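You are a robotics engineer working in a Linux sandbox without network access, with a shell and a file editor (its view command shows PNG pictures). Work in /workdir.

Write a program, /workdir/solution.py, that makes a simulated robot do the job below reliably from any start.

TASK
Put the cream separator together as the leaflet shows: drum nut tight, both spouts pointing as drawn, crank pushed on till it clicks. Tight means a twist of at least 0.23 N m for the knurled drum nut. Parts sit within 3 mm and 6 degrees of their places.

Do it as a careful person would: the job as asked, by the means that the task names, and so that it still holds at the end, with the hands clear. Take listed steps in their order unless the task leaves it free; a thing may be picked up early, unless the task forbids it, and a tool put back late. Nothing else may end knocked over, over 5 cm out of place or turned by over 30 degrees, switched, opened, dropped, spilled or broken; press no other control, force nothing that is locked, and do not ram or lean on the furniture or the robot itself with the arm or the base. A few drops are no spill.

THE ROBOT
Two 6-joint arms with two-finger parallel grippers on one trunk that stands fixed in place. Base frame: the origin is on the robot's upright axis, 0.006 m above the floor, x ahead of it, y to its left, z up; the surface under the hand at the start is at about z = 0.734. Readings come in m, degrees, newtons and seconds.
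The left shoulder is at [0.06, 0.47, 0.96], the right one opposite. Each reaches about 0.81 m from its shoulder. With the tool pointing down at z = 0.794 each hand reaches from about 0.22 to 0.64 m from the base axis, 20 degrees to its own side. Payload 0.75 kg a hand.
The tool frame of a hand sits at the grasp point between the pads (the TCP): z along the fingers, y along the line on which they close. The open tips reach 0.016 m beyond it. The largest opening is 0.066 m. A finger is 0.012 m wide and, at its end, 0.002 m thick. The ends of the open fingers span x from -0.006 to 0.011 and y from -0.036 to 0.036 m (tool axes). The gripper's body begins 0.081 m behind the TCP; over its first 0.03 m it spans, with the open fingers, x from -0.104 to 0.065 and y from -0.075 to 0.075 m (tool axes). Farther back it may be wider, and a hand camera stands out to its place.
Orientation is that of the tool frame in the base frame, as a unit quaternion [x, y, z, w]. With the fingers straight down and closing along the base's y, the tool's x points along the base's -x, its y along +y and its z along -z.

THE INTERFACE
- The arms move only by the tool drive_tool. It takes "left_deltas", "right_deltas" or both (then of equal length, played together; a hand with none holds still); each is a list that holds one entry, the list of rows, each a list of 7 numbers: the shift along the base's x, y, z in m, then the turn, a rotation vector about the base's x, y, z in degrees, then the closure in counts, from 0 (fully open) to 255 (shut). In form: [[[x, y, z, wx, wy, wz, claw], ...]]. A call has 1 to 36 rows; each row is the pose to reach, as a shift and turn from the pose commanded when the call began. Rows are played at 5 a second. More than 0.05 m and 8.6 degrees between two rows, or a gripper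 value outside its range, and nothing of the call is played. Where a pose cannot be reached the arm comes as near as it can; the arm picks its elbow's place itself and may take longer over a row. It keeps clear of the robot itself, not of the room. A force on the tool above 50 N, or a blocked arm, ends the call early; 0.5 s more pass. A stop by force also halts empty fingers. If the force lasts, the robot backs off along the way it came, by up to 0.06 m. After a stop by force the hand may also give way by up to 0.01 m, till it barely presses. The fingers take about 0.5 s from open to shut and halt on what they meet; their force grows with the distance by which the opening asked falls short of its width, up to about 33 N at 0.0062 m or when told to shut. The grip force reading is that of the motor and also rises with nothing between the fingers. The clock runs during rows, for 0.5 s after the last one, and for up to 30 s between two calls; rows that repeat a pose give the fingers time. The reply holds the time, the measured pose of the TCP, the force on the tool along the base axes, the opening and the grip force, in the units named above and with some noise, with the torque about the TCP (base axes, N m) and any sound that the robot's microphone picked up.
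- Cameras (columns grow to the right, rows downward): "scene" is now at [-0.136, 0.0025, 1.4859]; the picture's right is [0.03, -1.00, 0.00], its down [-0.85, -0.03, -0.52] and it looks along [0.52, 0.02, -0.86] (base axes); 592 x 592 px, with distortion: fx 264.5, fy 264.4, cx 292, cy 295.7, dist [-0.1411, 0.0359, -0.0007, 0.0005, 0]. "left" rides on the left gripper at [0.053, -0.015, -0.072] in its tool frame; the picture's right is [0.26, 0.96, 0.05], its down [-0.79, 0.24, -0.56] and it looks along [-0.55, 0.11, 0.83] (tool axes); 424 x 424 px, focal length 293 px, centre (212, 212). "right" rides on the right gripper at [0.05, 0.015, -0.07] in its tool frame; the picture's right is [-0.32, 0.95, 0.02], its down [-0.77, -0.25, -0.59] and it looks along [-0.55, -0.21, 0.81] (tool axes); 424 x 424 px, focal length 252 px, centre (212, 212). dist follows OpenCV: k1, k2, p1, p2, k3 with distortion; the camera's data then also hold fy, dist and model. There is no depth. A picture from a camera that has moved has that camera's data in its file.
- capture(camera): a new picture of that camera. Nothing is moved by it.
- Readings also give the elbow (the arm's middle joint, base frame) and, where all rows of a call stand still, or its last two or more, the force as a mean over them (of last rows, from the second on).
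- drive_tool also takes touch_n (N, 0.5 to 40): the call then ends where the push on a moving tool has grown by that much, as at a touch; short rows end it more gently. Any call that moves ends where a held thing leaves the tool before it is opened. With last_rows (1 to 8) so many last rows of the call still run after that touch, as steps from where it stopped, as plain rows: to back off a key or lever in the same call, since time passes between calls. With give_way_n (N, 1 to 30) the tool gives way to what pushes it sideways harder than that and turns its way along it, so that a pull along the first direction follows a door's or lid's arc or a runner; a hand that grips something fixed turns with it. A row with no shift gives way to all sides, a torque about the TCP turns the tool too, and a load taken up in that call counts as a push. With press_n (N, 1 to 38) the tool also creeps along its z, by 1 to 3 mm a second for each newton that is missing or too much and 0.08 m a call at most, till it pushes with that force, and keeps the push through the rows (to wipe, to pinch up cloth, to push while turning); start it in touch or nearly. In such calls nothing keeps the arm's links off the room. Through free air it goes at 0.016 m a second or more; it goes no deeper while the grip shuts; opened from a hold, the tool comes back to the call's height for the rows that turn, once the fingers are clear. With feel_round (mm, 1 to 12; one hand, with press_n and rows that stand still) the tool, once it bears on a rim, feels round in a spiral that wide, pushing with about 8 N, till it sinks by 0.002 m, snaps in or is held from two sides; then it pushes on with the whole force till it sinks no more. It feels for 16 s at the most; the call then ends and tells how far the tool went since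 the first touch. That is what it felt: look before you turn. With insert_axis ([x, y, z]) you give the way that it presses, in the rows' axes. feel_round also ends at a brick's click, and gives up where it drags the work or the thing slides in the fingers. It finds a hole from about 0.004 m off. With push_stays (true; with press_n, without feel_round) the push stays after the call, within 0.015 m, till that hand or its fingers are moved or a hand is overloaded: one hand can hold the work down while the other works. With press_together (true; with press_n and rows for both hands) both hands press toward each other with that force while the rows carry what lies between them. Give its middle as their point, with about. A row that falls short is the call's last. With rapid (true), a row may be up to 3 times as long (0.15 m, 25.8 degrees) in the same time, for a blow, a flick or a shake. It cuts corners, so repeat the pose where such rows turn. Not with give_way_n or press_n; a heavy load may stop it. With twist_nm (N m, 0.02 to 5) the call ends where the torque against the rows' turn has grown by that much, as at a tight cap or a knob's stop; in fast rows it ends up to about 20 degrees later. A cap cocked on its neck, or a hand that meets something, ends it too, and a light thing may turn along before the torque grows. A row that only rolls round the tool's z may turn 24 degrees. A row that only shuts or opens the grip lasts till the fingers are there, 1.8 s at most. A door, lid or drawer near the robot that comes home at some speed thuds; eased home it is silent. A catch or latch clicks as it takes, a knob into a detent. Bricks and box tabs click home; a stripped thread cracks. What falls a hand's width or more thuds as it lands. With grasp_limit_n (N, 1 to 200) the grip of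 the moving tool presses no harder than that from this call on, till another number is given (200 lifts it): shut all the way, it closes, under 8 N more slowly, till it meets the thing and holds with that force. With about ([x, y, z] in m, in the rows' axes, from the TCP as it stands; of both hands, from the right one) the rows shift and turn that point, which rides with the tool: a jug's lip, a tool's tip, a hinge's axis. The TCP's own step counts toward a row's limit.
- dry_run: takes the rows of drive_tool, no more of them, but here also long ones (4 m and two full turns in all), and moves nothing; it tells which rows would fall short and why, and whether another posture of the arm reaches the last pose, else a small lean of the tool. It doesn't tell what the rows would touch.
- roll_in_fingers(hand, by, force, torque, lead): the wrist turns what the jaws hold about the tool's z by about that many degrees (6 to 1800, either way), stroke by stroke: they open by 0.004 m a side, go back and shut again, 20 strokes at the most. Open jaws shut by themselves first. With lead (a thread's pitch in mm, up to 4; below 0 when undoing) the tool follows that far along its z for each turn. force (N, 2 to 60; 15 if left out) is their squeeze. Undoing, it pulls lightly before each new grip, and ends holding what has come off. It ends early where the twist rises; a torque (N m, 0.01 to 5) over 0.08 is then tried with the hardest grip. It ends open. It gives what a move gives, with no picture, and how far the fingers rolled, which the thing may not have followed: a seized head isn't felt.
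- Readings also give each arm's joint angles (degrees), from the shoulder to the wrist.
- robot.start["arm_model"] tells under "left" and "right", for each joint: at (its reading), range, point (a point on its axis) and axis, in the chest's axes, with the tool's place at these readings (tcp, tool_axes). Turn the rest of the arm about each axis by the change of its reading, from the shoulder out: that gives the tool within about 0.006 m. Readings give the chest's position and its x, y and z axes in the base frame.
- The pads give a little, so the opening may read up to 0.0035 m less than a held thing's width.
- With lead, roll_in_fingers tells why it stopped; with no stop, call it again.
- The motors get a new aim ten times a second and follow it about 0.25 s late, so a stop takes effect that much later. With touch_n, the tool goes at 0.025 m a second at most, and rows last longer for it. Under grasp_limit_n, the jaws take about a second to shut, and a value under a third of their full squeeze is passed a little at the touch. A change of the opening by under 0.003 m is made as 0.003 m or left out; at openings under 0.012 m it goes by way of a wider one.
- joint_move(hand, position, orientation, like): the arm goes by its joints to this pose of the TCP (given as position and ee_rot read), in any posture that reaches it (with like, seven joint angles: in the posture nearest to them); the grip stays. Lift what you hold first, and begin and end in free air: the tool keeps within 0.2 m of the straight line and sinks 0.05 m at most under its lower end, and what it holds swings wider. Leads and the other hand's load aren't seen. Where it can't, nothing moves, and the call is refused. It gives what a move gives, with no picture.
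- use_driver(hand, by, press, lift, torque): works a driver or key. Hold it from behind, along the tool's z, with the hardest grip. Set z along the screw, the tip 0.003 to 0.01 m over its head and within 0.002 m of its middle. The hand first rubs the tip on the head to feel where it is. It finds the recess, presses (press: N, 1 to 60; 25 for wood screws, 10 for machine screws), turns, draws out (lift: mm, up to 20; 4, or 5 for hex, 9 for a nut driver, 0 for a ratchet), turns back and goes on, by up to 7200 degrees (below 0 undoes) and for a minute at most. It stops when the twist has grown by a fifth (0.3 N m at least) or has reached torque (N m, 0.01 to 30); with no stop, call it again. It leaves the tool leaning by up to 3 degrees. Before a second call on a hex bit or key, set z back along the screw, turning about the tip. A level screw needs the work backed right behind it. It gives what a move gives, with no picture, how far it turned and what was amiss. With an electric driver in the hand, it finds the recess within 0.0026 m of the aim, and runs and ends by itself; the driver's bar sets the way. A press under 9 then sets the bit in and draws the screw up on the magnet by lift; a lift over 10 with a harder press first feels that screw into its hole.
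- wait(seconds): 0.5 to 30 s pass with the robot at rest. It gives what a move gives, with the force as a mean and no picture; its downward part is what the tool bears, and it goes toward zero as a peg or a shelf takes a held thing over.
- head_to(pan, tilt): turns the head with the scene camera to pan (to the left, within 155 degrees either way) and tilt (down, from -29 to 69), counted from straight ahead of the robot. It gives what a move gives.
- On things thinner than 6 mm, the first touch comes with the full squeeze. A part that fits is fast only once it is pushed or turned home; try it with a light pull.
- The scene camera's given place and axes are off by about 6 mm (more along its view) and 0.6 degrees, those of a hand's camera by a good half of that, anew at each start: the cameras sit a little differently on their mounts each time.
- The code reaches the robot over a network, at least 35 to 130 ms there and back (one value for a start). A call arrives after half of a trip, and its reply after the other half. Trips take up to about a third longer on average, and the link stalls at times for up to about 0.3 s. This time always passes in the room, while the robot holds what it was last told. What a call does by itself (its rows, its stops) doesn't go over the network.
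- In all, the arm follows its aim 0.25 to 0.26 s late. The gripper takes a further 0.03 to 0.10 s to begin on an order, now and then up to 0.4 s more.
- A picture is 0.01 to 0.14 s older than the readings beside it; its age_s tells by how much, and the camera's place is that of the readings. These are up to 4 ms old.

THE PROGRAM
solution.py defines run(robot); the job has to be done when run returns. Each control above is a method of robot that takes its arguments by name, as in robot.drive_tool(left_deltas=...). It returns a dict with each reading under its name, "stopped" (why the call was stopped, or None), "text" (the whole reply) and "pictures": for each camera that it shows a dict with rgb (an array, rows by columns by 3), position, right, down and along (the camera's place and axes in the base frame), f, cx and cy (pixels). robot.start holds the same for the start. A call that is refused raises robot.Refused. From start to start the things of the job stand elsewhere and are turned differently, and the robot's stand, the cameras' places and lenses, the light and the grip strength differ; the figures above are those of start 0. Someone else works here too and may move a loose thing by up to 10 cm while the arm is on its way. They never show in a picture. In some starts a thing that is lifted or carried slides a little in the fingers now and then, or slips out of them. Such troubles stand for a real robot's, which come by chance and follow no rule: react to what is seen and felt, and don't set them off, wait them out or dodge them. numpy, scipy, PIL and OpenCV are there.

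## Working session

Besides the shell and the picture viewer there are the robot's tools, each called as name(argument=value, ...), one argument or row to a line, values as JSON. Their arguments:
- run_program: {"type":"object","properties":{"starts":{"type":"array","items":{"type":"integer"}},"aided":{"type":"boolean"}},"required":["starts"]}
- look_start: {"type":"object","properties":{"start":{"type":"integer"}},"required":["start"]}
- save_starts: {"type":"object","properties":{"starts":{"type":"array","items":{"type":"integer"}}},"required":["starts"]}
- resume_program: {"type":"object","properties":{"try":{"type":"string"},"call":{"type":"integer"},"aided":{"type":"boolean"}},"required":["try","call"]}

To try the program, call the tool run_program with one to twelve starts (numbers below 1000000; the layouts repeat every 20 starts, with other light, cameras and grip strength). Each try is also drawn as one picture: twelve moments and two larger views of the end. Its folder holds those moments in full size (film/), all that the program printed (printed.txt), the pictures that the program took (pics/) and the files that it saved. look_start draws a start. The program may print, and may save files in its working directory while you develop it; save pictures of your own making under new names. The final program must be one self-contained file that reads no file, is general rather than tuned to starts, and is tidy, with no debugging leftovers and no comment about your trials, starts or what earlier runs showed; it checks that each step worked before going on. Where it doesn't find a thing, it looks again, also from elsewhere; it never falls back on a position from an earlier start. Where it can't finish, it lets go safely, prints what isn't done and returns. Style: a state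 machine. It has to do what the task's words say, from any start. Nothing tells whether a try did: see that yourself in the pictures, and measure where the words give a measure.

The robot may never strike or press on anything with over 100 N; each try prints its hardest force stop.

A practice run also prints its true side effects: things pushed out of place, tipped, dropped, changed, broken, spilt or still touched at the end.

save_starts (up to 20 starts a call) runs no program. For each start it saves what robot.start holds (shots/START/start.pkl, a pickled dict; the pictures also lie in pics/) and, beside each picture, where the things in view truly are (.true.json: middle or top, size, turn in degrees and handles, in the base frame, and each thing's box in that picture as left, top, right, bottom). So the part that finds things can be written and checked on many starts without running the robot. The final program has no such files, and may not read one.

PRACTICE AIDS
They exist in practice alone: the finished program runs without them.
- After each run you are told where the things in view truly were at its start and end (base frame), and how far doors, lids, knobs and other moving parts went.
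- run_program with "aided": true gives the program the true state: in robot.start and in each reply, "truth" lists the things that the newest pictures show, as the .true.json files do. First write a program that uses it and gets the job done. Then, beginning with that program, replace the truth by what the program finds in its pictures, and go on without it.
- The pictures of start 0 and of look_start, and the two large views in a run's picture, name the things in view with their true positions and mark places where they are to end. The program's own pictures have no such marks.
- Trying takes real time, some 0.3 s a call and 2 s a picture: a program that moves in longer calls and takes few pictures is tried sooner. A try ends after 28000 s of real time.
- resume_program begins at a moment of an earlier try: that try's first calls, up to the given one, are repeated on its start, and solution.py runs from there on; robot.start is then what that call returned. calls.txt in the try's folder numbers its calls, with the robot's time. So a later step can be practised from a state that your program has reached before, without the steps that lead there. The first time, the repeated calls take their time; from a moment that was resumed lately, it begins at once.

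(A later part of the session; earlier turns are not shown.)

```bash
cd /workdir && cat src/a_head.py src/b_arm.py
```

```text
"""Puts a cream separator together with two arms, guided by the hand cameras."""
from collections import Counter, namedtuple
from copy import copy
from functools import lru_cache
from heapq import heapify, heappop, heappush
from itertools import compress, product

import cv2
import numpy as np
from scipy.sparse.csgraph import dijkstra
from scipy.spatial.distance import cdist
from scipy.spatial.transform import Rotation

MM = 0.001
X, Y, Z = np.eye(3)


# ---------------------------------------------------------------- geometry

def unit(v):
    v = np.asarray(v, float)
    return v / (np.linalg.norm(v, axis=-1, keepdims=True) + 1e-12)


def spin(vector):
    """Rotation matrix of a rotation vector in radians."""
    return cv2.Rodrigues(np.asarray(vector, float))[0]


def turn(axis, degrees):
    return spin(unit(axis) * np.radians(degrees))


def rotvec(matrix):
    return Rotation.from_matrix(matrix).as_rotvec()


def between(a, b):
    """The smallest rotation that takes direction a to direction b."""
    a, b = unit(a), unit(b)
    axis = np.cross(a, b)
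    return spin(unit(axis) * np.arctan2(np.linalg.norm(axis), a @ b))


def angle(a, b):
    return float(np.degrees(np.arccos(np.clip(unit(a) @ unit(b), -1, 1))))


def heading(v):
    return float(np.degrees(np.arctan2(v[1], v[0])))


def wrap(degrees):
    return (degrees + 180.0) % 360.0 - 180.0


class Pose:
    """A rigid transform; products and shifts also work on arrays of them."""

    def __init__(self, p=(0, 0, 0), R=None):
        self.p = np.array(p, float)
        self.R = np.eye(3) if R is None else np.array(R, float)

    def __matmul__(self, other):
        return Pose(self.p + (self.R @ other.p[..., None])[..., 0], self.R @ other.R)

    def __getitem__(self, k):
        return Pose(self.p[k], self.R[k])

    def __call__(self, points):
        return np.asarray(points, float) @ self.R.T + self.p

    def local(self, points):
        return (np.asarray(points, float) - self.p) @ self.R

    def inv(self):
        return Pose(-self.R.T @ self.p, self.R.T)

    def shifted(self, by):
        return Pose(self.p + by, self.R)

    def turned(self, R, about=None):
        about = self.p if about is None else about
        return Pose(about + R @ (self.p - about), R @ self.R)

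    def towards(self, other, share):
        return Pose(self.p + share * (other.p - self.p), spin(share * rotvec(other.R @ self.R.T)) @ self.R)

    def angle(self, other):
        return float(np.degrees(np.arccos(np.clip((np.trace(self.R.T @ other.R) - 1) / 2, -1, 1))))

    @property
    def axis(self):
        return self.R[..., 2]


# ---------------------------------------------------------------- arms

class Stopped(Exception):
    """A move ended early, or a step did not work."""


WIDEST = 0.066
SIGHT = np.array([0, -0.1, 1])  # in a hand camera's frame: the middle of what the open fingers leave free
# Cross-sections of a finger in mm: along the tool's z, from and to along x, from and to outward of the pad.
FINGER = np.array([(-81, -21, 21, 4, 26), (-60, -29, 29, 5, 26), (-47, -24, 30, 4, 25), (-35, -19, 21, 3, 22),
                   (0, -7, 14, 0, 7), (16, -6, 11.5, 0, 2)])


def finger_spheres():
    spheres = []
    for z in (15, 12.5, 9.5, 6, 2, -3, -9, -17, -27, -39, -53, -69):
        x0, x1, y0, y1 = (np.interp(z, FINGER[:, 0], column) for column in FINGER.T[1:])
        r = (y1 - y0) / 2
        spheres += [(x, y0 + r, z, r) for x in np.linspace(x0 + r, x1 - r, int((x1 - x0) / (r + 2)) + 1)]
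    return np.array(spheres) * MM


FINGER_SPHERES = finger_spheres()
GRIPPER_SPHERES = np.array([(x, y, -97, 21) for x in (-15, 15) for y in range(-60, 61, 20)]
                           + [(55, 17, -81, 17), (42, 17, -100, 16), (-80, 0, -116, 31), (-48, 0, -116, 25),
                              (0, 0, -130, 40), (0, 0, -165, 42)]) * MM


class Arm:
    """One arm: kinematics, its calibration, and moves that allow for sag and joint friction."""

    AXES = (Z, Y, Y, X, Y, X)
    # Likely size of the errors: shift and tilt of the base, joint offsets, shift and turn of the camera.
    DOUBT = np.r_[[3 * MM] * 3, np.radians([0.2, 0.2, 0.9, 0.5, 0.5, 2, 2, 2]),
                  2.5 * MM, 2.5 * MM, 4 * MM, np.radians([0.3] * 3)]
    LIMITS = np.radians([(-168, -170, 16, -165, 14, -168), (168, -11, 160, 165, 122, 168)])
    SPARE = np.radians([5, 2, 9, 8, 3, 5])
    WEIGHTS = np.array([7.8, 7.8, 8.8])  # N: upper arm, forearm, hand

    def __init__(self, robot, side):
        self.robot, self.side = robot, side
        self.sign = 1 if side == "left" else -1
        model = robot.start["arm_model"][side]
        chest = np.array(robot.start["chest position"])
        points = np.array([model["point"][1], model["point"][3], model["point"][5], model["tcp"]]) + chest
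        self.shoulder = points[0]
        self.links = np.linalg.norm(np.diff(points, axis=0), axis=1)
        tool = Pose(points[3], Rotation.from_matrix(np.transpose(model["tool_axes"])).as_matrix())
        self.mount = tool.inv() @ camera_pose(robot.start["pictures"][side])
        self.errors = np.zeros(17)
        self.lag, self.lag_doubt = np.zeros((6, 2)), np.tile(np.diag(np.radians([0.3, 0.08]) ** 2), (6, 1, 1))
        self.claw, self.load, self.hold = 0, None, Pose()
        self.read(robot.start)
        self.aim, self.adrift, self.sliding = self.q, True, np.zeros(6)

    def imagined(self, opening, load=None, hold=None):
        """A copy to plan with."""
        arm = copy(self)
        arm.opening, arm.load, arm.hold = opening, load, hold
        return arm

    def frames(self, q):
        """The frame after each joint, and last the tool's."""
        frame, out = Pose(self.shoulder), []
        for axis, value, length in zip(self.AXES, q, (0, 0, self.links[0], self.links[1], 0, 0)):
            frame = frame @ Pose(X * length, spin(axis * value))
            out.append(frame)
        return out + [frame @ Pose(X * self.links[2], turn(Y, 90))]

    def forward(self, q):
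        return self.frames(q)[-1]

    def inverse(self, pose):
        """The posture with the elbow up and the wrist bent forward."""
        upper, fore, hand = self.links
        x, y, z = np.moveaxis(pose.p - hand * pose.axis - self.shoulder, -1, 0)
        bend = np.arccos(np.clip((x * x + y * y + z * z - upper ** 2 - fore ** 2) / (2 * upper * fore), -1, 1))
        lift = np.arctan2(z, np.hypot(x, y)) + np.arctan2(fore * np.sin(bend), upper + fore * np.cos(bend))
        waist, slope = np.arctan2(y, x), (bend - lift)[..., None]
        out = np.stack([np.cos(waist), np.sin(waist), 0 * waist], axis=-1)
        along, aside, under = ((axis[..., None] * pose.R).sum(-2) for axis in (
            out * np.cos(slope) - Z * np.sin(slope), out[..., [1, 0, 2]] * [-1, 1, 1], -out * np.sin(slope) - Z * np.cos(slope)))
        return np.stack([waist, -lift, bend, np.arctan2(aside[..., 2], under[..., 2]),
                         np.arccos(np.clip(along[..., 2], -1, 1)), np.arctan2(along[..., 1], -along[..., 0])], axis=-1)

    def base(self):
        return Pose().turned(spin([*self.errors[3:5], 0]), self.shoulder).shifted(self.errors[:3])

    def tool(self, q=None):
        """Where the tool truly is at these joint readings."""
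        return self.base() @ self.forward((self.q if q is None else q) + self.errors[5:11])

    def joints(self, pose):
        """The joint readings at which the tool truly has this pose."""
        return self.inverse(self.base().inv() @ pose) - self.errors[5:11]

    def eye(self):
        return self.mount @ Pose(self.errors[11:14], spin(self.errors[14:]))

    def jacobian(self, q, point):
        """How a point that rides on the tool shifts and turns with each joint."""
        frames = self.frames(q + self.errors[5:11])[:6]
        axes = np.array([frame.R @ axis for frame, axis in zip(frames, self.AXES)])
        return np.hstack([np.cross(axes, point - np.array([frame.p for frame in frames])), axes]).T

    def eye_jacobian(self, q):
        """How the camera shifts and turns with each of the errors."""
        lens = self.forward(q + self.errors[5:11]) @ self.eye()
        jacobian = np.zeros((6, 17))
        jacobian[:3, :3], jacobian[:3, 11:14], jacobian[3:, 14:] = np.eye(3), lens.R, lens.R
        jacobian[:, 3:5] = np.hstack([np.cross([X, Y], lens.p - self.shoulder), [X, Y]]).T
        jacobian[:, 5:11] = self.jacobian(q, lens.p)
        return jacobian

    def gaze(self, target, bearing, dip, distance, cant=0.0):
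        """The tool's pose in which its camera has the target between the open fingers."""
        sight = turn(Z, bearing) @ turn(Y, dip) @ X
        R = turn(Z, bearing) @ turn(Y, dip + 123)
        R = turn(sight, cant) @ between(R @ self.mount.R @ SIGHT, sight) @ R
        return Pose(target - sight * distance - R @ self.mount.p, R)

    def rest(self):
        offset = np.array([0.2, 0.08 * self.sign, 0.19])
        return self.inverse(Pose(self.shoulder + offset, turn(Z, heading(offset)) @ turn(Y, 180)))

    def reaches(self, path):
        return ((path > self.LIMITS[0] - self.SPARE) & (path < self.LIMITS[1] + self.SPARE)).all()

    def strain(self, q):
        """How awkward a posture is: 0 well inside the joints' ranges, infinite outside them."""
        room = np.degrees(np.minimum(q - self.LIMITS[0], self.LIMITS[1] - q))
        cost = np.maximum(0, 1 - room / [10, 5, 30, 60, 15, 20]) ** 2 @ [1, 1, 3, 1, 1, 1]
        return cost + np.where(room.min(-1) < 0, np.inf, 0)

    def spheres(self, q, opening):
        """Spheres that cover the fingers, the gripper and the arm's links."""
        frames = self.frames(q + self.errors[5:11])
        fingers = FINGER_SPHERES + [0, opening / 2, 0, 0]
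        hand = np.vstack([fingers, fingers * [1, -1, 1, 1], GRIPPER_SPHERES * [1, -self.sign, 1, 1]])
        links = np.vstack([np.linspace(frames[4].p, frames[2].p, 7), np.linspace(frames[2].p, frames[1].p, 6)[1:3]])
        return self.base()(np.vstack([frames[6](hand[:, :3]), links])), np.r_[hand[:, 3], np.full(len(links), 0.05)]

    def band(self, q):
        """Sag and friction: the middle and the half width of the range in which each joint rests beside its aim."""
        frames = self.frames(q)
        centres = np.array([(frames[1].p + frames[2].p) / 2, (frames[2].p + frames[4].p) / 2, frames[6]([-0.02, 0, -0.1])])
        shoulder, elbow, roll = (self.WEIGHTS[j - 1:] @ np.cross(Z, centres[j - 1:] - frames[j].p) @ frames[j].R @ axis
                                 for j, axis in ((1, Y), (2, Y), (3, X)))
        return self.lag + np.radians([[0, 0.5 + 0.115 * shoulder, 0.1 * elbow, 0.6 * roll, 0, 0],
                                      [0.16, 0.55 + 0.075 * shoulder, 0.4, 0.2, 0.2, 0.2]]).T

    def learn(self, travel):
        """Kalman update of each joint's band from where it has come to rest."""
        self.lag_doubt += np.radians([0.06, 0.005]) ** 2 * np.eye(2) + (travel * np.array([0.012, 0.002])) ** 2 * np.eye(2)
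        for j, (middle, half) in enumerate(self.band(self.q)):
            lag = self.q[j] - self.aim[j] - middle
            if abs(self.sliding[j]) < 1 and abs(lag) > half:
                self.sliding[j] = -np.sign(lag)
            if abs(self.sliding[j]) == 1:
                row = np.array([1, -self.sliding[j]])
                gain = self.lag_doubt[j] @ row / (row @ self.lag_doubt[j] @ row + np.radians(0.03) ** 2)
                self.lag[j] += gain * (lag + self.sliding[j] * half)
                self.lag_doubt[j] -= np.outer(gain, row @ self.lag_doubt[j])

    def read(self, reply):
        self.reply = reply
        self.q = self.inverse(Pose(reply[self.side + "_position"], Rotation.from_quat(reply[self.side + "_ee_rot"]).as_matrix()))
        self.opening = reply[self.side + "_opening"]
        if self.load:
            self.load.pose = self.tool() @ self.hold

    def reset(self, q):
        """Goes to q by an absolute command, after which the motors' aim is known."""
        pose = self.forward(q)
        self.read(self.robot.joint_move(hand=self.side, position=pose.p.tolist(),
                                        orientation=Rotation.from_matrix(pose.R).as_quat().tolist()))
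        self.aim, self.adrift = q, False
        self.lag[:, 0] = 0
        self.feel_friction()

    def feel_friction(self):
        middle, half = self.band(self.q).T
        self.sliding = np.clip((self.aim + middle - self.q) / half, -1, 1)

    def send(self, aims, **options):
        """Plays these aims of the motors; returns False if the robot ended the move early."""
        poses = [self.forward(self.aim)]
        for aim in map(self.forward, aims):
            last = poses[-1]
            count = int(max(np.linalg.norm(aim.p - last.p) / 0.048, aim.angle(last) / 8.3)) + 1
            poses += [last.towards(aim, (k + 1) / count) for k in range(count)]
        for k in range(0, len(poses) - 1, 36):
            rows = [[*(pose.p - poses[k].p).tolist(), *np.degrees(rotvec(pose.R @ poses[k].R.T)).tolist(), self.claw]
                    for pose in poses[k + 1:k + 37]]
            self.read(self.robot.drive_tool(**{self.side + "_deltas": [rows]}, **options))
            if self.reply["stopped"] or "out of reach" in self.reply["text"]:
                note(kind="stop", text=self.reply["text"].split("time_s")[0], stopped=self.reply["stopped"])
                self.aim, self.adrift = self.q - self.band(self.q)[:, 0], True
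                self.sliding = np.zeros(6)
                self.lag_doubt[:, 0, 0] += np.radians(1) ** 2
                return False
        self.aim = aims[-1]
        return True

    def follow(self, path, free=True, **options):
        """Moves through these postures. In free air, the lag at the end is learnt from."""
        aims, first, last = [], self.q, self.q
        for q in path:
            self.sliding = np.clip(self.sliding + (q - last) / np.radians(0.04), -1, 1)
            middle, half = self.band(q).T
            aims.append(q - middle + self.sliding * half)
            last = q
        if not self.send(aims + aims[-1:], **options):
            raise Stopped(self.reply["stopped"] or "out of reach")
        if free:
            self.learn(abs(self.q - first).max())

    def sweep(self, postures, pace=0.03):
        """Moves by the joints through a few postures, starting and ending gently."""
        path = []
        for a, b in zip([self.q, *postures], postures):
            share = np.linspace(0, 1, int(1.5 * self.way(a, b) / pace) + 2)[1:]
            path += [a + (b - a) * s * s * (3 - 2 * s) for s in share]
        self.follow(path)

    def way(self, a, b):
        return float(np.linalg.norm((a - b) * [0.55, 0.5, 0.35, 0.2, 0.22, 0.2]))

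    def easiest(self, goal, onward):
        """The goal, or a pose that leans slightly from it and so spares the big joints a needless reversal."""
        q = self.joints(goal)
        needless = (self.joints(goal.shifted(onward * MM)) - q) * self.sliding > np.radians(-0.02)
        jacobian = self.jacobian(q, goal(self.hold.p) if self.load else goal.p) * np.repeat([1, 0.04], 3)[:, None]
        options = []
        for still in ([], [1], [2], [1, 2]):
            change, moving = np.zeros(6), np.setdiff1d(range(6), still)
            change[still] = (self.q - q)[still]
            change[moving] = np.linalg.lstsq(jacobian[:, moving], -jacobian @ change, rcond=None)[0]
            reverses = needless & ((q + change - self.q) * self.sliding < -1e-6)
            options.append((np.linalg.norm(jacobian @ change) + reverses @ [0, 0.8, 0.4, 0, 0, 0] * MM, q + change))
        return self.tool(min(options, key=lambda option: option[0])[1])

    def line(self, goal, pace=0.012, free=True, **options):
        """Moves the tool straight to a pose."""
        tool = self.tool()
        count = int(max(np.linalg.norm(goal.p - tool.p) / pace, goal.angle(tool) / 5)) + 1
        path = np.array([self.joints(tool.towards(goal, (k + 1) / count)) for k in range(count)])
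        if not self.reaches(path):
            raise Stopped("out of reach")
        self.follow(path, free, **options)

    def settle(self, goal, onward, within, pace=0.012):
        """One step of a straight approach, with corrections. Returns False if something holds the tool back."""
        point, misses, lag = self.hold.p if self.load else np.zeros(3), [], self.lag.copy()
        for slack in (1, 1.2, 1.5, 2, 2):
            self.line(self.easiest(goal, onward), pace)
            note(kind="miss", arm=self, goal=goal)
            miss = self.tool()(point) - goal(point)
            ahead = miss @ onward
            if np.linalg.norm(miss - onward * max(ahead, 0.35 * ahead)) < within * slack:
                break
            goal = goal.shifted(onward * max(ahead, 0))
            misses.append(miss - onward * max(ahead, 0))
            if len(misses) > 1 and np.linalg.norm(sum(misses)) > 9 * MM and misses[-1] @ misses[-2] > 0.7 * misses[-2] @ misses[-2]:
                self.lag = lag
                return False
        return True

    def twist(self, tool, centre, degrees, pace, torque):
        """Turns the tool clockwise about an upright axis. Returns False if the torque stopped it."""
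        turns = np.linspace(0, degrees, int(degrees / pace) + 2)[1:]
        try:
            self.follow([self.joints(tool.turned(turn(Z, -by), centre)) for by in turns], False, twist_nm=torque)
        except Stopped as reason:
            if "torque" not in str(reason):
                raise
            return False
        return True

    def fingers(self, opening, force=200):
        self.claw = int(np.clip(round(255 * (1 - opening / WIDEST)), 0, 255))
        self.send([self.aim] * 3, grasp_limit_n=force)


def camera_pose(picture):
    axes = np.transpose([picture["right"], picture["down"], picture["along"]])
    return Pose(picture["position"], Rotation.from_matrix(axes).as_matrix())
```

```bash
cd /workdir && cat src/f_plan.py
```

```text
# ---------------------------------------------------------------- planning

# How a part is held, in mm of its own frame: the radius of the wall that is pinched (0: held across), the width
# between the pads, the heights between which they bear, the height of the lowest fingertip, the wall's flare.
Grip = namedtuple("Grip", "wall width band tips flare", defaults=(0,))
GRIPS = {
    "ring": Grip(35.3, 7.3, (0, 4), -2.5),
    "carrier": Grip(0, 21.2, (19, 63), 40),
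    "disc": Grip(0, 58, (0, 3), -8.5),
    "top disc": Grip(0, 29.6, (19, 30), 19.3),
    "cover": Grip(0, 37.2, (68, 78), 68.8),
    "nut": Grip(0, 30.6, (0, 13), 2.5),
    "milk spout": Grip(59.6, 4.7, (50, 70), 57.5),
    "cream spout": Grip(59.6, 4.7, (26, 56), 39),
    "chamber": Grip(60.1, 3.8, (10, 42), 25),
    "float": Grip(0, 48, (0, 20.5), 9),
    "tank": Grip(97.6, 2.4, (46, 93), 70, 8),
    "plug": Grip(0, 24.2, (88, 105), 86),
}
LEANS = (0, 15, 25, 35, 45, 55, -30, -45, -60)
PAD = np.array(list(product(np.linspace(-6, 11.5, 15), [0], np.arange(-14, 16.1, 0.5)))) * MM
PADS = np.array([3, 0, 7]) * MM  # where the pads bear, in the tool's frame
APPROACH, LIFT, MARGIN = 0.055, 0.045, 0.02
Plan = namedtuple("Plan", "cost arm hold target", defaults=(None,) * 3)  # hold: the tool in the part's frame
# A place for a part, and heights over it: where it hovers, where its close fit begins, how low the fingertips may go.
Goal = namedtuple("Goal", "pose rise entry floor")


@lru_cache(None)
def holds(kind, scale):
    """The ways to hold a part: for each its cost, the tool's poses all round it in its frame, and whether they are alike."""
    grip, size, ways = GRIPS[kind], MM * scale, []
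    for lean, side, tips in product(LEANS, (1, -1) if grip.wall else (1,), {grip.tips, max(grip.tips, 0.1)}):
        tool = Pose(R=turn(Y, 180 - lean))
        tool = tool.shifted(Z * (tips * size - tool(PAD)[:, 2].min()))
        points = tool(PAD)
        bearing = points[(points[:, 2] > grip.band[0] * size) & (points[:, 2] < grip.band[1] * size)].mean(0)
        tool = tool.turned(turn(X, -side * grip.flare), bearing).shifted([-bearing[0], side * grip.wall * size, 0])
        ways.append((0.15 * ((lean - 10) / 35) ** 2 + 0.3 * (tips - grip.tips), all_round(Z) @ tool, kind not in SPOUTS))
    if kind in SPOUTS:
        pipe = SHAPES[kind][1].frame
        place = Pose(pipe(Z * 26 * MM) * scale, between(X, pipe.axis))
        for lean, flip in product((-20, 0, 20, 35, 50), (0, 180)):
            ways.append((3.0, place @ all_round(X) @ Pose(R=turn(Y, 180 + lean) @ turn(Z, flip)) @ Pose(-PADS), False))
    return ways


def all_round(axis):
    return Pose(R=[turn(axis, degrees) for degrees in range(0, 360, 10)])


def girth(part, hold):
    """The part's width between the pads."""
    by_pipe = part.kind in SPOUTS and hold(PADS)[0] > 0.075 * part.scale
    return (17 if by_pipe else GRIPS[part.kind].width) * MM * part.scale


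def gape(part, hold):
    """The opening with which the fingers come to a part and leave it."""
    return min(WIDEST, girth(part, hold) + (0.009 if part.kind == "ring" else 0.014))


def on_table(pose):
    return Goal(pose, LIFT, 0.0, 0.2 * MM)


def backed(tool, distance=APPROACH):
    return tool.shifted(-tool.axis * distance)


class Planner:
    """Chooses hands, grips, viewpoints and ways that keep clear of everything."""

    def __init__(self, world):
        self.world = world
        self.stand = Part("robot", Pose(), 1.0)

    def other(self, arm):
        return self.world.arms[arm is self.world.arms[0]]

    def gaps(self, centres, radii, parts):
        gap = centres[:, 2] - self.world.table
        near = cdist([part.pose.p for part in parts], centres).min(1) < [REACH[part.kind] + 0.09 for part in parts]
        for part in (self.stand, *compress(parts, near)):
            gap = np.minimum(gap, part.distance(centres))
        return gap - radii

    def standing(self, but=None):
        return [part for part in self.world.parts if part.place != "hand" and part is not but]

    def crowding(self, arm, postures, opening, parts):
        """What it costs to come near things in these postures; infinite where something would be touched."""
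        cost = 0.0
        for q in postures:
            centres, radii = arm.spheres(q, opening)
            gap = self.gaps(centres, radii, parts)
            if gap.min() < 0 or not self.indoors(centres):
                return np.inf
            finger = radii < 0.012
            near = np.maximum(0, 1 - gap / np.where(finger, 0.006 + radii / 2, 0.022)) ** 2
            cost += near[finger].max() + 4 * near[~finger].max()
        return cost

    def indoors(self, points):
        sideways = self.world.one("body").pose.local(points)[:, 1]
        return self.world.span[0] < sideways.min() and sideways.max() < self.world.span[1]

    def transfer(self, part, source, goal, limit=np.inf):
        """The cheapest way for one hand to take the part at source and lower it to the goal."""
        ways = [(arm, *way) for arm in self.world.arms for way in holds(part.kind, part.scale)]
        ends, others = (source, goal.pose), self.standing(part)
        postures, strains = {}, np.zeros((2, len(ways), 36))
        for end, (way, (arm, cost, hold, _)) in product((0, 1), enumerate(ways)):
            tool = ends[end] @ hold
            above = tool.shifted(Z * (LIFT, goal.rise)[end])
            tool = tool.shifted(Z * end * max(0, goal.floor - hold[0](PAD)[:, 2].min()))
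            q = postures[end, way] = np.array([arm.joints(pose) for pose in (tool, backed(tool), above)])
            strains[end, way] = arm.strain(q).max(0) + cost + 0.05 * q[0, :, 5] ** 2

        @lru_cache(None)
        def crowding(end, way, k):
            arm, _, hold, _ = ways[way]
            return self.crowding(arm, postures[end, way][:, k], gape(part, hold[k]), others + [part.at(ends[end])])

        @lru_cache(None)
        def shut_in(end, way, k):
            arm, _, hold, _ = ways[way]
            empty, loaded = arm.imagined(WIDEST), arm.imagined(girth(part, hold[k]), part, hold[k].inv())
            return not (self.climb(empty, postures[end, way][1, k]) and self.climb(loaded, postures[end, way][2, k]))

        costs = strains[0][:, :, None] + strains[1][:, None]
        costs[[not alike for *_, alike in ways]] += np.where(np.eye(36), 0, np.inf)
        queue = [(costs[way, j, k], 0, way, j, k) for way, j, k in zip(*np.nonzero(costs < limit))]
        heapify(queue)
        while queue:
            cost, end, way, j, k = heappop(queue)
            if cost >= limit:
                break
            if end < 2:
                heappush(queue, (cost + crowding(end, way, (j, k)[end]), end + 1, way, j, k))
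            elif not (shut_in(0, way, j) or shut_in(1, way, k)):
                arm, _, hold, _ = ways[way]
                return Plan(cost, arm, hold[j], goal.pose @ hold[k] @ hold[j].inv())
        return Plan(limit)

    def stroke(self, nut):
        """The hand that can turn the nut farthest at one go, and its holds from the first to the last, clockwise."""
        best = (0, None, [])
        for arm, (cost, hold, _) in product(self.world.arms, holds(nut.kind, nut.scale)):
            q, back = arm.joints(nut.pose @ hold), arm.joints(backed(nut.pose @ hold))
            easy = np.maximum(arm.strain(q), arm.strain(back)) < 2.2
            easy[easy] = [self.crowding(arm, [posture], gape(nut, hold[0]), self.standing(nut)) < 2 for posture in q[easy]]
            for first in np.flatnonzero(easy):
                run = [first]
                while len(run) < 19 and easy[run[-1] - 1] and abs(q[run[-1] - 1] - q[run[-1]]).max() < 0.5:
                    run.append(run[-1] - 1)
                merit = (len(run) - 1) / (1 + 3 * cost) - arm.strain(q[run]).mean()
                best = max(best, (merit, arm, [hold[k] for k in run]), key=lambda option: option[0])
        return best[1:]

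    def spots(self, part):
        """Poses in which the part would stand free on the table, the handiest first."""
        world, others, shape = self.world, [*self.standing(part), self.stand], part.at(Pose()).surface(0.02)
        low, high = world.bench.min(0), world.bench.max(0)
        places = [xy for xy in product(*(np.arange(a, b, 0.035) for a, b in zip(low, high)))
                  if cv2.pointPolygonTest(world.bench, xy, False) > 0]
        places.sort(key=lambda xy: np.linalg.norm((xy - world.one("body").pose.p[:2] * [0.6, 0.5]) * [0.7, 1]))
        for xy, yaw in product(places, range(0, 360, 30) if part.kind in SPOUTS else [0]):
            pose = Pose([*xy, world.table], turn(Z, yaw))
            points = pose(shape)
            if all(other.distance(points + Z * up, 0.03).min() > 0.018 for up in (0, 0.06, 0.12, 0.2) for other in others):
                yield pose

    def relay(self, part, goal, limit=np.inf):
        """The cheapest transfer to a spot on the table from which the part can then be taken to the goal."""
        best, tried = Plan(limit), 0
        for spot in self.spots(part):
            second = self.transfer(part, spot, goal, best.cost)
            first = self.transfer(part, part.pose, on_table(spot), best.cost - second.cost) if second.arm else second
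            if first.arm:
                best = first._replace(cost=first.cost + second.cost)
            tried += best.cost < np.inf
            if tried > 20 * best.cost:
                break
        return best

    def clearance(self, arm, q):
        centres, radii = arm.spheres(q, arm.opening)
        if arm.load:
            points = arm.load.at(arm.tool(q) @ arm.hold).surface(0.02)
            centres, radii = np.vstack([centres, points]), np.r_[radii, np.full(len(points), 0.002)]
        gap = self.gaps(centres, radii, self.standing(arm.load)).min()
        return min(gap, self.apart(arm, centres, radii) - 0.02) if arm in self.world.arms else gap

    def apart(self, arm, centres, radii):
        """The distance of these spheres from the other arm and its load."""
        other = self.other(arm)
        theirs, sizes = other.spheres(other.q, other.opening)
        gap = (cdist(centres, theirs) - sizes).min(1)
        return ((np.minimum(gap, other.load.distance(centres, 0.2)) if other.load else gap) - radii).min()

    def escape(self, arm):
        """Where the hand goes to get clear of the work: straight back, or another way if that is barred."""
        tool = arm.tool()
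        inward = unit((arm.shoulder - tool.p) * [1, 1, 0])
        options = []
        for rank, way in enumerate(unit([-tool.axis, Z - tool.axis, Z, 2 * Z + inward, inward - tool.axis, inward])):
            path = [arm.joints(tool.shifted(way * distance)) for distance in (0.006, 0.014, 0.028, APPROACH)]
            brushes = sum(max(0, -self.clearance(arm, q)) for q in path)
            options.append((brushes + rank * MM + (not arm.reaches(path)), tool.shifted(way * APPROACH)))
        return min(options, key=lambda option: option[0])[1]

    def climb(self, arm, q):
        """Postures by which the hand gains room step by step, from q out into the open; None if it is shut in."""
        path, room = [q], self.clearance(arm, q)
        while room < MARGIN:
            tool = arm.tool(path[-1])
            steps = [(way[2], arm.joints(tool.turned(turn(Z, yaw)).shifted(way * 0.015)))
                     for yaw, way in product((0, -6, 6), unit(list(product((0, -1, 1), (0, -1, 1), (1, 0.1)))))]
            steps = [(self.clearance(arm, step), up, step) for up, step in steps if arm.strain(step) < np.inf]
            gained, _, step = max(steps, key=lambda option: min(option[0], MARGIN) + 0.003 * option[1], default=(-1, 0, q))
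            if gained < min(room - MM, 0.004) or len(path) > 20:
                return None
            path, room = path + [step], gained
        return path

    def route(self, arm, goal):
        """Postures through which the arm gets to the goal without touching anything, or None."""
        def exits(q):
            tool = arm.tool(q)
            inward = unit((arm.shoulder - tool.p) * [1, 1, 0])
            shifts = [Z * up + inward * back for up, back in product((0.04, 0.12, 0.22, 0.32, 0), (0, 0.05, 0.2)) if up or back]
            shifts += [Z * up + np.cross(Z, inward) * aside for up, aside in product((0.02, 0.25), (-0.1, 0.1))] + [-0.1 * tool.axis]
            moved = [arm.joints(tool.shifted(shift)) for shift in shifts]
            return [p for p in moved if arm.strain(p) < np.inf and self.clearance(arm, p) > MARGIN]

        @lru_cache(None)
        def clear(i, j):
            steps = np.linspace(nodes[i], nodes[j], int(arm.way(nodes[i], nodes[j]) / 0.015) + 2)[1:-1]
            return all(self.clearance(arm, q) > MARGIN - 0.003 for q in [*steps[2::5], *steps])

        out, home = self.climb(arm, arm.q), self.climb(arm, goal)
        if not out or not home:
            return None
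        nodes = [out[-1], home[-1], *exits(out[-1]), *exits(home[-1])]
        lengths = np.array([[arm.way(a, b) + 0.03 for a in nodes] for b in nodes])
        while True:
            before, chain = dijkstra(lengths, indices=1, return_predecessors=True)[1], [0]
            while chain[-1] > 1 or len(chain) == 1:
                chain.append(before[chain[-1]])
            if chain[-1] < 0:
                return None
            barred = next((leg for leg in zip(chain, chain[1:]) if not clear(*sorted(leg))), None)
            if not barred:
                return out[1:] + [nodes[k] for k in chain[1:-1]] + home[::-1]
            lengths[barred] = lengths[barred[::-1]] = 0

    def viewpoint(self, arm, points, distance, dip, avoid=()):
        """A posture from which the arm's camera sees most of the points, from elsewhere than the eyes to avoid."""
        target, other = points.mean(0), self.other(arm)
        theirs, sizes = other.spheres(other.q, other.opening)
        options = []
        for swing, steeper, farther in product(range(-60, 61, 20), (-12, 0, 12, 25), (1, 1.25, 1.6, 2.1)):
            tool = arm.gaze(target, heading(target - arm.shoulder) + swing, min(dip + steeper, 85), distance * farther)
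            eye, q = tool(arm.mount.p), arm.joints(tool)
            stale = sum(max(0, 1 - angle(eye - target, old - target) / 35) for old in avoid)
            options.append((arm.strain(q) + (swing / 120) ** 2 + (steeper / 40) ** 2 + 2 * (farther - 1) + 2 * stale, q, eye))
        best = (np.inf, None)
        for cost, q, eye in sorted(options, key=lambda option: option[0]):
            if cost >= best[0]:
                break
            centres, radii = arm.spheres(q, WIDEST)
            if self.clearance(arm, q) > 0.025 and self.apart(arm, centres, radii) > 0.08 and self.indoors(centres):
                rays, to = unit(points - eye), theirs - eye
                hidden = ((to ** 2).sum(1) - (rays @ to.T) ** 2 < sizes ** 2).any(1)
                for part in self.standing():
                    hidden |= part.hides(points, eye)
                best = min(best, (cost + 4 * hidden.mean(), q), key=lambda option: option[0])
        return best[1]
```

```bash
cd /workdir && cat src/h_job.py
```

```text
# ---------------------------------------------------------------- the job

STEPS = ["ring", "carrier", *["disc"] * 8, "top disc", "cover", "nut", *SPOUTS, "chamber", "float", "tank", "plug", "crank"]
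# Heights over the table in mm: where a part's underside ends up, and where its close fit begins.
SEATS = {"ring": (133.4, 138.4), "carrier": (138.4, 226.3), "disc": (142.8, 189.4), "top disc": (142.8, 189.4),
         "cover": (137.6, 156), "nut": (215.7, 226.3), "milk spout": (119.9, 126), "cream spout": (184.3, 190),
         "chamber": (234.4, 240.5), "float": (237.4, 245), "tank": (270.5, 276.5), "plug": (275, 305)}
DISC_PITCH = 4.45
BOSS = 138.4
THREAD_PITCH = 1.5
TWIST = 0.3  # N m: with a margin over what counts as tight


class Unfinished(Exception):
    """The job cannot be finished."""


class Job:
    """The state machine. Each state is a method that returns the next one."""

    def __init__(self, robot):
        self.robot = robot
        self.arms = [Arm(robot, side) for side in ("left", "right")]
        self.world = World(self.arms)
        self.planner = Planner(self.world)
        self.done, self.tries = 0, Counter()
        self.part = self.plan = self.goal = None
        self.parking = False
        self.bearings = {}

    def run(self, state):
        while state:
            note(kind="state", job=self, state=state.__name__)
            try:
                state = state()
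            except (Stopped, self.robot.Refused) as reason:
                print(f"{state.__name__}: {reason}")
                state = self.recover
            except Unfinished as reason:
                print(f"Giving up: {reason}.")
                state = self.give_up

    # ---- means

    @property
    def arm(self):
        return self.plan.arm

    def count(self, what, limit):
        """Counts one more try of something in this step."""
        self.tries[what] += 1
        if self.tries[what] > limit:
            raise Unfinished(f"too many tries to {what}")
        return self.tries[what]

    def picture(self, arm):
        view = View(arm, self.robot.capture(camera=arm.side)["pictures"][arm.side])
        other = self.planner.other(arm)
        view.blank(*other.spheres(other.q, other.opening))
        return view

    def travel(self, arm, goal):
        other = self.planner.other(arm)
        in_the_way = self.planner.apart(arm, *arm.spheres(goal, WIDEST)) < 0.07
        route = None if in_the_way and not other.load else self.planner.route(arm, goal)
        if route is None and not other.load:
            away = self.planner.route(other, other.rest())
            if away and other.way(other.q, other.rest()) > 0.05:
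                other.sweep(away, 0.04)
            route = self.planner.route(arm, goal)
        if route is None:
            raise Stopped("no free way")
        arm.sweep(route, 0.025 if arm.load else 0.04)
        if arm.adrift and self.planner.clearance(arm, goal) > 0.025:
            arm.reset(goal)

    def look(self, arm, part, distance, dip, avoid=()):
        """A list with a picture of the part by this hand's camera, empty if it cannot get one."""
        q = self.planner.viewpoint(arm, part.surface(part.solids[0].radius / 2), distance, dip, [view.pose.p for view in avoid])
        if q is None:
            return []
        if arm.way(arm.q, q) > 0.03:
            self.travel(arm, q)
        if arm.claw:
            arm.fingers(WIDEST)
        return [self.picture(arm)]

    def seat(self, kind):
        world, (height, entry) = self.world, SEATS[kind]
        height += DISC_PITCH * STEPS[:self.done].count("disc") if "disc" in kind else 0
        pose = world.one("body").pose @ Pose(Z * height * MM * world.scale, turn(Z, self.bearings.get(kind, 0)))
        rise = max(part.surface()[:, 2].max() for part in world.machine()) + 0.024 - pose.p[2]
        return Goal(pose, rise, (entry - height) * MM * world.scale, ((BOSS - height) * world.scale + 1.5) * MM)

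    def inspect(self, views):
        """Measures how the part lies in the hand, against the machine."""
        arm, part, world = self.arm, self.part, self.world
        machine = [] if self.parking else world.machine()
        if machine:
            world.fit(views, {}, (6, 4, 3), machine)
        tool = views[0].pose @ arm.eye().inv()
        part.pose = tool @ arm.hold
        guesses = world.scatter(part, views, tool @ Pose(PADS), doubt((4, 1.5, 4), (6, 10, 6)))
        merit = world.track(part, views, doubt(5, 8), guesses, machine)
        arm.hold = arm.tool().inv() @ part.pose
        return merit

    def upright(self, height):
        """The tool's pose that holds the part level at this height over its goal."""
        R = between(self.part.pose.axis, Z) @ self.part.pose.R
        return Pose(self.goal.pose.p + Z * height, self.plan.target.R if self.part.kind in SPOUTS else R) @ self.arm.hold.inv()

    def advance(self, tool):
        """Brings the open fingers round the part, along the tool's axis."""
        if gape(self.part, self.plan.hold) < WIDEST:
            self.arm.fingers(gape(self.part, self.plan.hold))
        for distance, within in ((30, 4), (18, 1.5), (8, 2), (0, 1)):
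            if not self.arm.settle(backed(tool, distance * MM), tool.axis, within * MM):
                raise Stopped("the fingers are held back")

    def pinch(self):
        self.arm.fingers(0)
        if not -4 * MM < self.arm.opening - girth(self.part, self.plan.hold) < 3 * MM:
            raise Stopped(f"the fingers have missed the {self.part.kind}")

    def let_go(self):
        arm = self.arm
        arm.load, self.part.place = None, "askew"
        arm.fingers(gape(self.part, self.plan.hold))
        arm.line(self.planner.escape(arm), 0.008)
        if arm.claw:
            arm.fingers(WIDEST)

    # ---- states

    def survey(self):
        world = self.world
        for arm in self.arms:
            arm.reset(arm.rest())
        self.robot.head_to(pan=0, tilt=48)
        overview = Overview(self.robot.capture(camera="scene")["pictures"]["scene"])
        centre = np.r_[overview.body(world.table), world.table + 0.1]
        views = []
        for arm in self.arms:
            for tool in survey_poses(arm, centre):
                arm.sweep([arm.inverse(tool)], 0.045)
                views.append(self.picture(arm))
            arm.sweep([arm.rest()], 0.045)
        world.find_body(views, centre)
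        body = world.one("body")
        for view in views:
            view.locate()
        for kinds in (["tank", *SPOUTS, "chamber", "ring", "float"], ["disc", "cover"], ["carrier", "stand", "nut", "top disc", "crank"]):
            for kind in kinds:
                world.find(kind, views, (0.51, body.pose.p[1]), (0.34, 0.7), STEPS.count(kind) or 1)
            world.fit(views, {part: ON_TABLE for part in world.parts}, (6, 4, 3, 2), calibrate=True)
            for view in views:
                view.doubt = STEADY_CAMERA
        world.add_holders(views)
        world.bench = cv2.convexHull(np.float32([part.pose.p[:2] for part in world.parts]))[:, 0]
        sideways = body.pose.local([part.pose.p for part in world.parts] + [arm.tool().p for arm in self.arms])[:, 1]
        world.span = (sideways.min() - 0.14, sideways.max() + 0.14)
        world.parts.append(Part("leaflet", overview.leaflet(world.table), 1.0))
        return self.read_leaflet

    def read_leaflet(self):
        """Reads the spouts' bearings off the drawing, till two pictures agree."""
        self.count("read the leaflet", 3)
        leaflet, views, readings = self.world.one("leaflet"), [], []
        arm = min(self.arms, key=lambda arm: np.linalg.norm(arm.shoulder - leaflet.point(DRAWING)))
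        for distance, dip in ((0.3, 45), (0.22, 35), (0.25, 55), (0.2, 40), (0.35, 40)):
            mark = Part("float", Pose(leaflet.point(DRAWING - 30 * X)), 1.0)
            for view in self.look(arm, mark, distance, dip, views):
                views.append(view)
                reading = read_drawing(view, leaflet)
                if reading is None:
                    continue
                for other in readings:
                    if abs(wrap(reading[1] - other[1])).max() < 4:
                        self.bearings = dict(zip(SPOUTS, other[1] + wrap(reading[1] - other[1]) / 2))
                        note(kind="bearings", a=reading[1], b=other[1])
                        return self.choose
                readings.append(reading)
        return self.read_leaflet

    def choose(self):
        """Picks the next part, the hand and the grip; where one grip won't do, by way of a spot on the table."""
        if self.done == len(STEPS):
            return self.finish
        kind, planner = STEPS[self.done], self.planner
        self.count("place the " + kind, 12)
        parts = [part for part in self.world.parts if part.kind == kind and part.place != "machine"]
        parts = [part for part in parts if part.place == "askew"] or sorted(parts, key=lambda part: part.pose.p[0])
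        if not parts:
            return self.search
        self.goal, self.plan, self.part = self.seat(kind), Plan(np.inf), parts[0]
        for part in parts:
            plan = planner.transfer(part, part.pose, self.goal, self.plan.cost - 0.5)
            if plan.arm:
                self.plan, self.part = plan, part
        detour = planner.relay(self.part, self.goal, self.plan.cost - 2) if self.plan.cost > 4.5 else Plan(np.inf)
        self.parking = bool(detour.arm)
        if self.parking:
            self.plan, self.goal = detour, on_table(detour.target)
        note(kind="plan", plan=self.plan)
        if not self.plan.arm:
            raise Unfinished(f"no hand can bring the {kind} to its place")
        return self.approach

    def approach(self):
        """Brings the hand before the part and checks that it is still there."""
        arm, part, world = self.arm, self.part, self.world
        if arm.claw:
            arm.fingers(WIDEST)
        self.travel(arm, arm.joints(backed(part.pose @ self.plan.hold)))
        if part.place == "askew":
            return self.grasp
        views, was = [self.picture(arm)], part.pose
        sigma = doubt((5, 5, 1.5), (0, 0, 4 * (part.kind in SPOUTS)))
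        if world.track(part, views, sigma, world.scatter(part, views, Pose(was.p), sigma)) < SURE:
            part.pose = was
            return self.search
        return self.grasp if np.linalg.norm(part.pose.p - was.p) < 0.008 else self.choose

    def grasp(self):
        arm, part, hold = self.arm, self.part, self.plan.hold
        tool = part.pose @ hold
        self.advance(tool)
        self.pinch()
        rise = LIFT if part.place == "table" else self.seat(part.kind).rise
        arm.load, arm.hold, part.place = part, arm.tool().inv() @ part.pose, "hand"
        arm.hold.p[1] = hold.inv().p[1]
        arm.line(tool.shifted(Z * rise), 0.006)
        return self.carry

    def carry(self):
        arm = self.arm
        self.travel(arm, arm.joints(self.plan.target.shifted(Z * self.goal.rise) @ self.plan.hold))
        return self.align

    def align(self):
        arm, part = self.arm, self.part
        side = [] if self.parking else self.look(self.planner.other(arm), part.at(part.pose.shifted(-Z * 0.04)), 0.25, 30)
        self.inspect([self.picture(arm)] + side)
        return self.lower

    def lower(self):
        arm, part, goal = self.arm, self.part, self.goal
        drop = max(0.5 * MM, goal.floor - arm.hold.inv()(PAD)[:, 2].min())
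        entry = max(goal.entry, drop - 3 * MM)
        if goal.rise - entry > 0.035 and not self.parking:
            for height in np.linspace(goal.rise - 0.008, entry + 0.016, 4):
                arm.settle(self.upright(height), -Z, 3 * MM)
            self.inspect([self.picture(arm), self.picture(self.planner.other(arm))])
        for height, within in ((18, 4), (12, 3), (7, 2), (3, 0.7)):
            if part.pose.p[2] - goal.pose.p[2] > entry + (height - 2) * MM or height < 15:
                arm.settle(self.upright(entry + height * MM), -Z, within * MM)
        if part.kind == "nut" and not self.parking:
            return self.engage
        heights = [entry - depth * MM for depth in (2, 7, 17, 32, 47, 62, 77) if entry - depth * MM > drop + 2 * MM]
        for height in heights + [drop] * bool(drop < entry + 2 * MM):
            if not arm.settle(self.upright(height), -Z, 1.5 * MM, 0.005):
                break
        if part.pose.p[2] - goal.pose.p[2] > max(drop + 3 * MM, entry - 5 * MM) and not self.parking:
            self.count(f"fit the {part.kind}", 6)
            arm.line(self.upright(goal.rise), 0.008)
            return self.align
        return self.release

    def release(self):
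        self.let_go()
        self.part.place, self.part.pose = "table" if self.parking else "askew", self.plan.target
        return self.choose if self.parking else self.verify

    def verify(self):
        """Measures how the part sits on the machine, with further pictures where it seems amiss."""
        part, world, seat = self.part, self.world, self.goal.pose
        views = [self.picture(arm) for arm in self.arms]
        for arm in (None, self.planner.other(self.arm), self.arm):
            part.pose = seat
            views += self.look(arm, part, 0.22, 35, views) if arm else []
            world.fit(views, {}, (6, 4, 3), world.machine())
            guesses = world.scatter(part, views, seat, doubt(4, (4, 4, 4 * (part.kind in SPOUTS))))
            guesses += [seat.shifted(Z * height) for height in np.arange(5 * MM, self.goal.entry, 5 * MM)]
            merit = world.track(part, views, doubt(5, 8), guesses, world.machine(), lambda pose: pose.p[2] > seat.p[2] - 2 * MM)
            off = seat.inv() @ part.pose
            turned = off.angle(Pose()) if part.kind in SPOUTS else angle(off.axis, Z)
            if merit > SURE and np.linalg.norm(off.p) < 2.2 * MM and turned < 3.5:
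                part.place = "machine"
                self.done += 1
                self.tries.clear()
                return self.choose
        return self.choose if merit > SURE else self.search

    def engage(self):
        """Presses the nut lightly on the spindle while turning it, and sees whether it has taken the thread."""
        arm, nut, goal = self.arm, self.part, self.goal
        for depth in (0, 3, 6):
            tool = self.upright(goal.entry - depth * MM)
            arm.line(tool, free=False)
            note(kind="miss", arm=arm, goal=tool)
        easy = [arm.strain(arm.joints(backed(tool).turned(turn(Z, -by), goal.pose.p))) < 3 for by in range(10, 70, 10)]
        if easy[0]:
            arm.twist(tool, goal.pose.p, 10 * (easy + [False]).index(False), 5, TWIST)
        self.inspect([self.picture(arm), self.picture(self.planner.other(arm))])
        if nut.pose.p[2] - goal.pose.p[2] > goal.entry - 2 * MM:
            self.count("start the nut", 8)
            arm.line(self.upright(goal.rise), 0.005)
            return self.align
        self.let_go()
        nut.place, nut.pose = "thread", Pose([*goal.pose.p[:2], nut.pose.p[2]])
        return self.tighten

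    def tighten(self):
        """Runs the nut down stroke by stroke, till it has twice withstood the full twist."""
        nut, seat = self.part, self.goal.pose
        arm, stroke = self.planner.stroke(nut)
        if not arm:
            raise Unfinished("no hand can turn the nut")
        self.plan, span = Plan(0, arm, stroke[0], seat), 10 * (len(stroke) - 1)
        self.travel(arm, arm.joints(backed(nut.pose @ stroke[0])))
        self.advance(nut.pose @ stroke[0])
        torques, firm = [], 0
        while True:
            self.count("tighten the nut", 3600 // span)
            self.pinch()
            degrees, sinks = min(span, 20) if firm else span, THREAD_PITCH * MM * span / 360
            nearly = nut.pose.p[2] - sinks < seat.p[2] + MM
            stopped = not arm.twist(nut.pose @ stroke[0], seat.p, degrees, 3 if nearly else 7, TWIST)
            torques.append(arm.reply[arm.side + "_ft_torque"][2])
            firm += nearly and (stopped or torques[-1] - min(np.median(torques), 0.3) > TWIST)
            note(kind="stroke", degrees=degrees, stopped=stopped, left=(nut.pose.p[2] - seat.p[2]) / MM, T=torques[-1])
            if firm == 2:
                break
            if not stopped:
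                nut.pose.p[2] = max(seat.p[2], nut.pose.p[2] - sinks)
            arm.fingers(gape(nut, stroke[0]))
            arm.follow([arm.joints(nut.pose @ hold) for hold in stroke[int(arm.tool().angle(nut.pose @ stroke[0]) / 10)::-1]])
            arm.settle(nut.pose @ stroke[0], 0 * Z, 1.5 * MM)
        self.let_go()
        return self.verify

    def search(self):
        return None

    def recover(self):
        return None

    def finish(self):
        return None

    def give_up(self):
        return None


def survey_poses(arm, body):
    """The tool's poses for a first look at this arm's half of the table and at the body, all well above the work."""
    side, bearing, lowest = arm.sign, heading(body - arm.shoulder), body[2] + 0.2

    def towards(target, bearing, dip, distance, cant=0):
        tool = arm.gaze(target, bearing, dip, distance, cant)
        for _ in range(20):
            wrist = backed(tool, arm.links[2]).p - arm.shoulder
            tool = tool.shifted(-unit(wrist * [1, 1, 0]) * max(0, np.linalg.norm(wrist) - 0.585))
            tool = tool.turned(between(tool.R @ arm.mount.R @ SIGHT, target - tool(arm.mount.p)), tool(arm.mount.p))
        return tool.shifted(Z * max(0, lowest - tool.p[2]))

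    def table(x, aside, swing, dip):
        target = np.array([x, body[1] + aside * side, body[2] - 0.09])
        return towards(target, heading(target - arm.shoulder) + swing * side, dip, 0.42)

    def level(swing, lean):
        R = turn(Z, bearing + swing * side)
        return Pose(body - R @ X * 0.21 + Z * 0.2, R @ turn(Y, 180 - lean))

    return [table(0.36, 0.48, 0, 68), table(0.62, 0.46, 0, 60), table(body[0] + 0.14, 0.2, 25, 60),
            towards(body, -105 * side, 50, 0.36), table(body[0] + 0.12, 0, -25, 65),
            towards(body, bearing - 15 * side, 45, 0.32, -30 * side), towards(body, bearing, 68, 0.32),
            towards(body, bearing + 15 * side, 45, 0.32, 30 * side), level(-18, 45), level(18, 30),
            towards(body, 0, 52, 0.36), table(0.33, 0, -20, 75), table(0.35, 0.24, -90, 70)]


def run(robot):
    job = Job(robot)
    job.run(job.survey)
```

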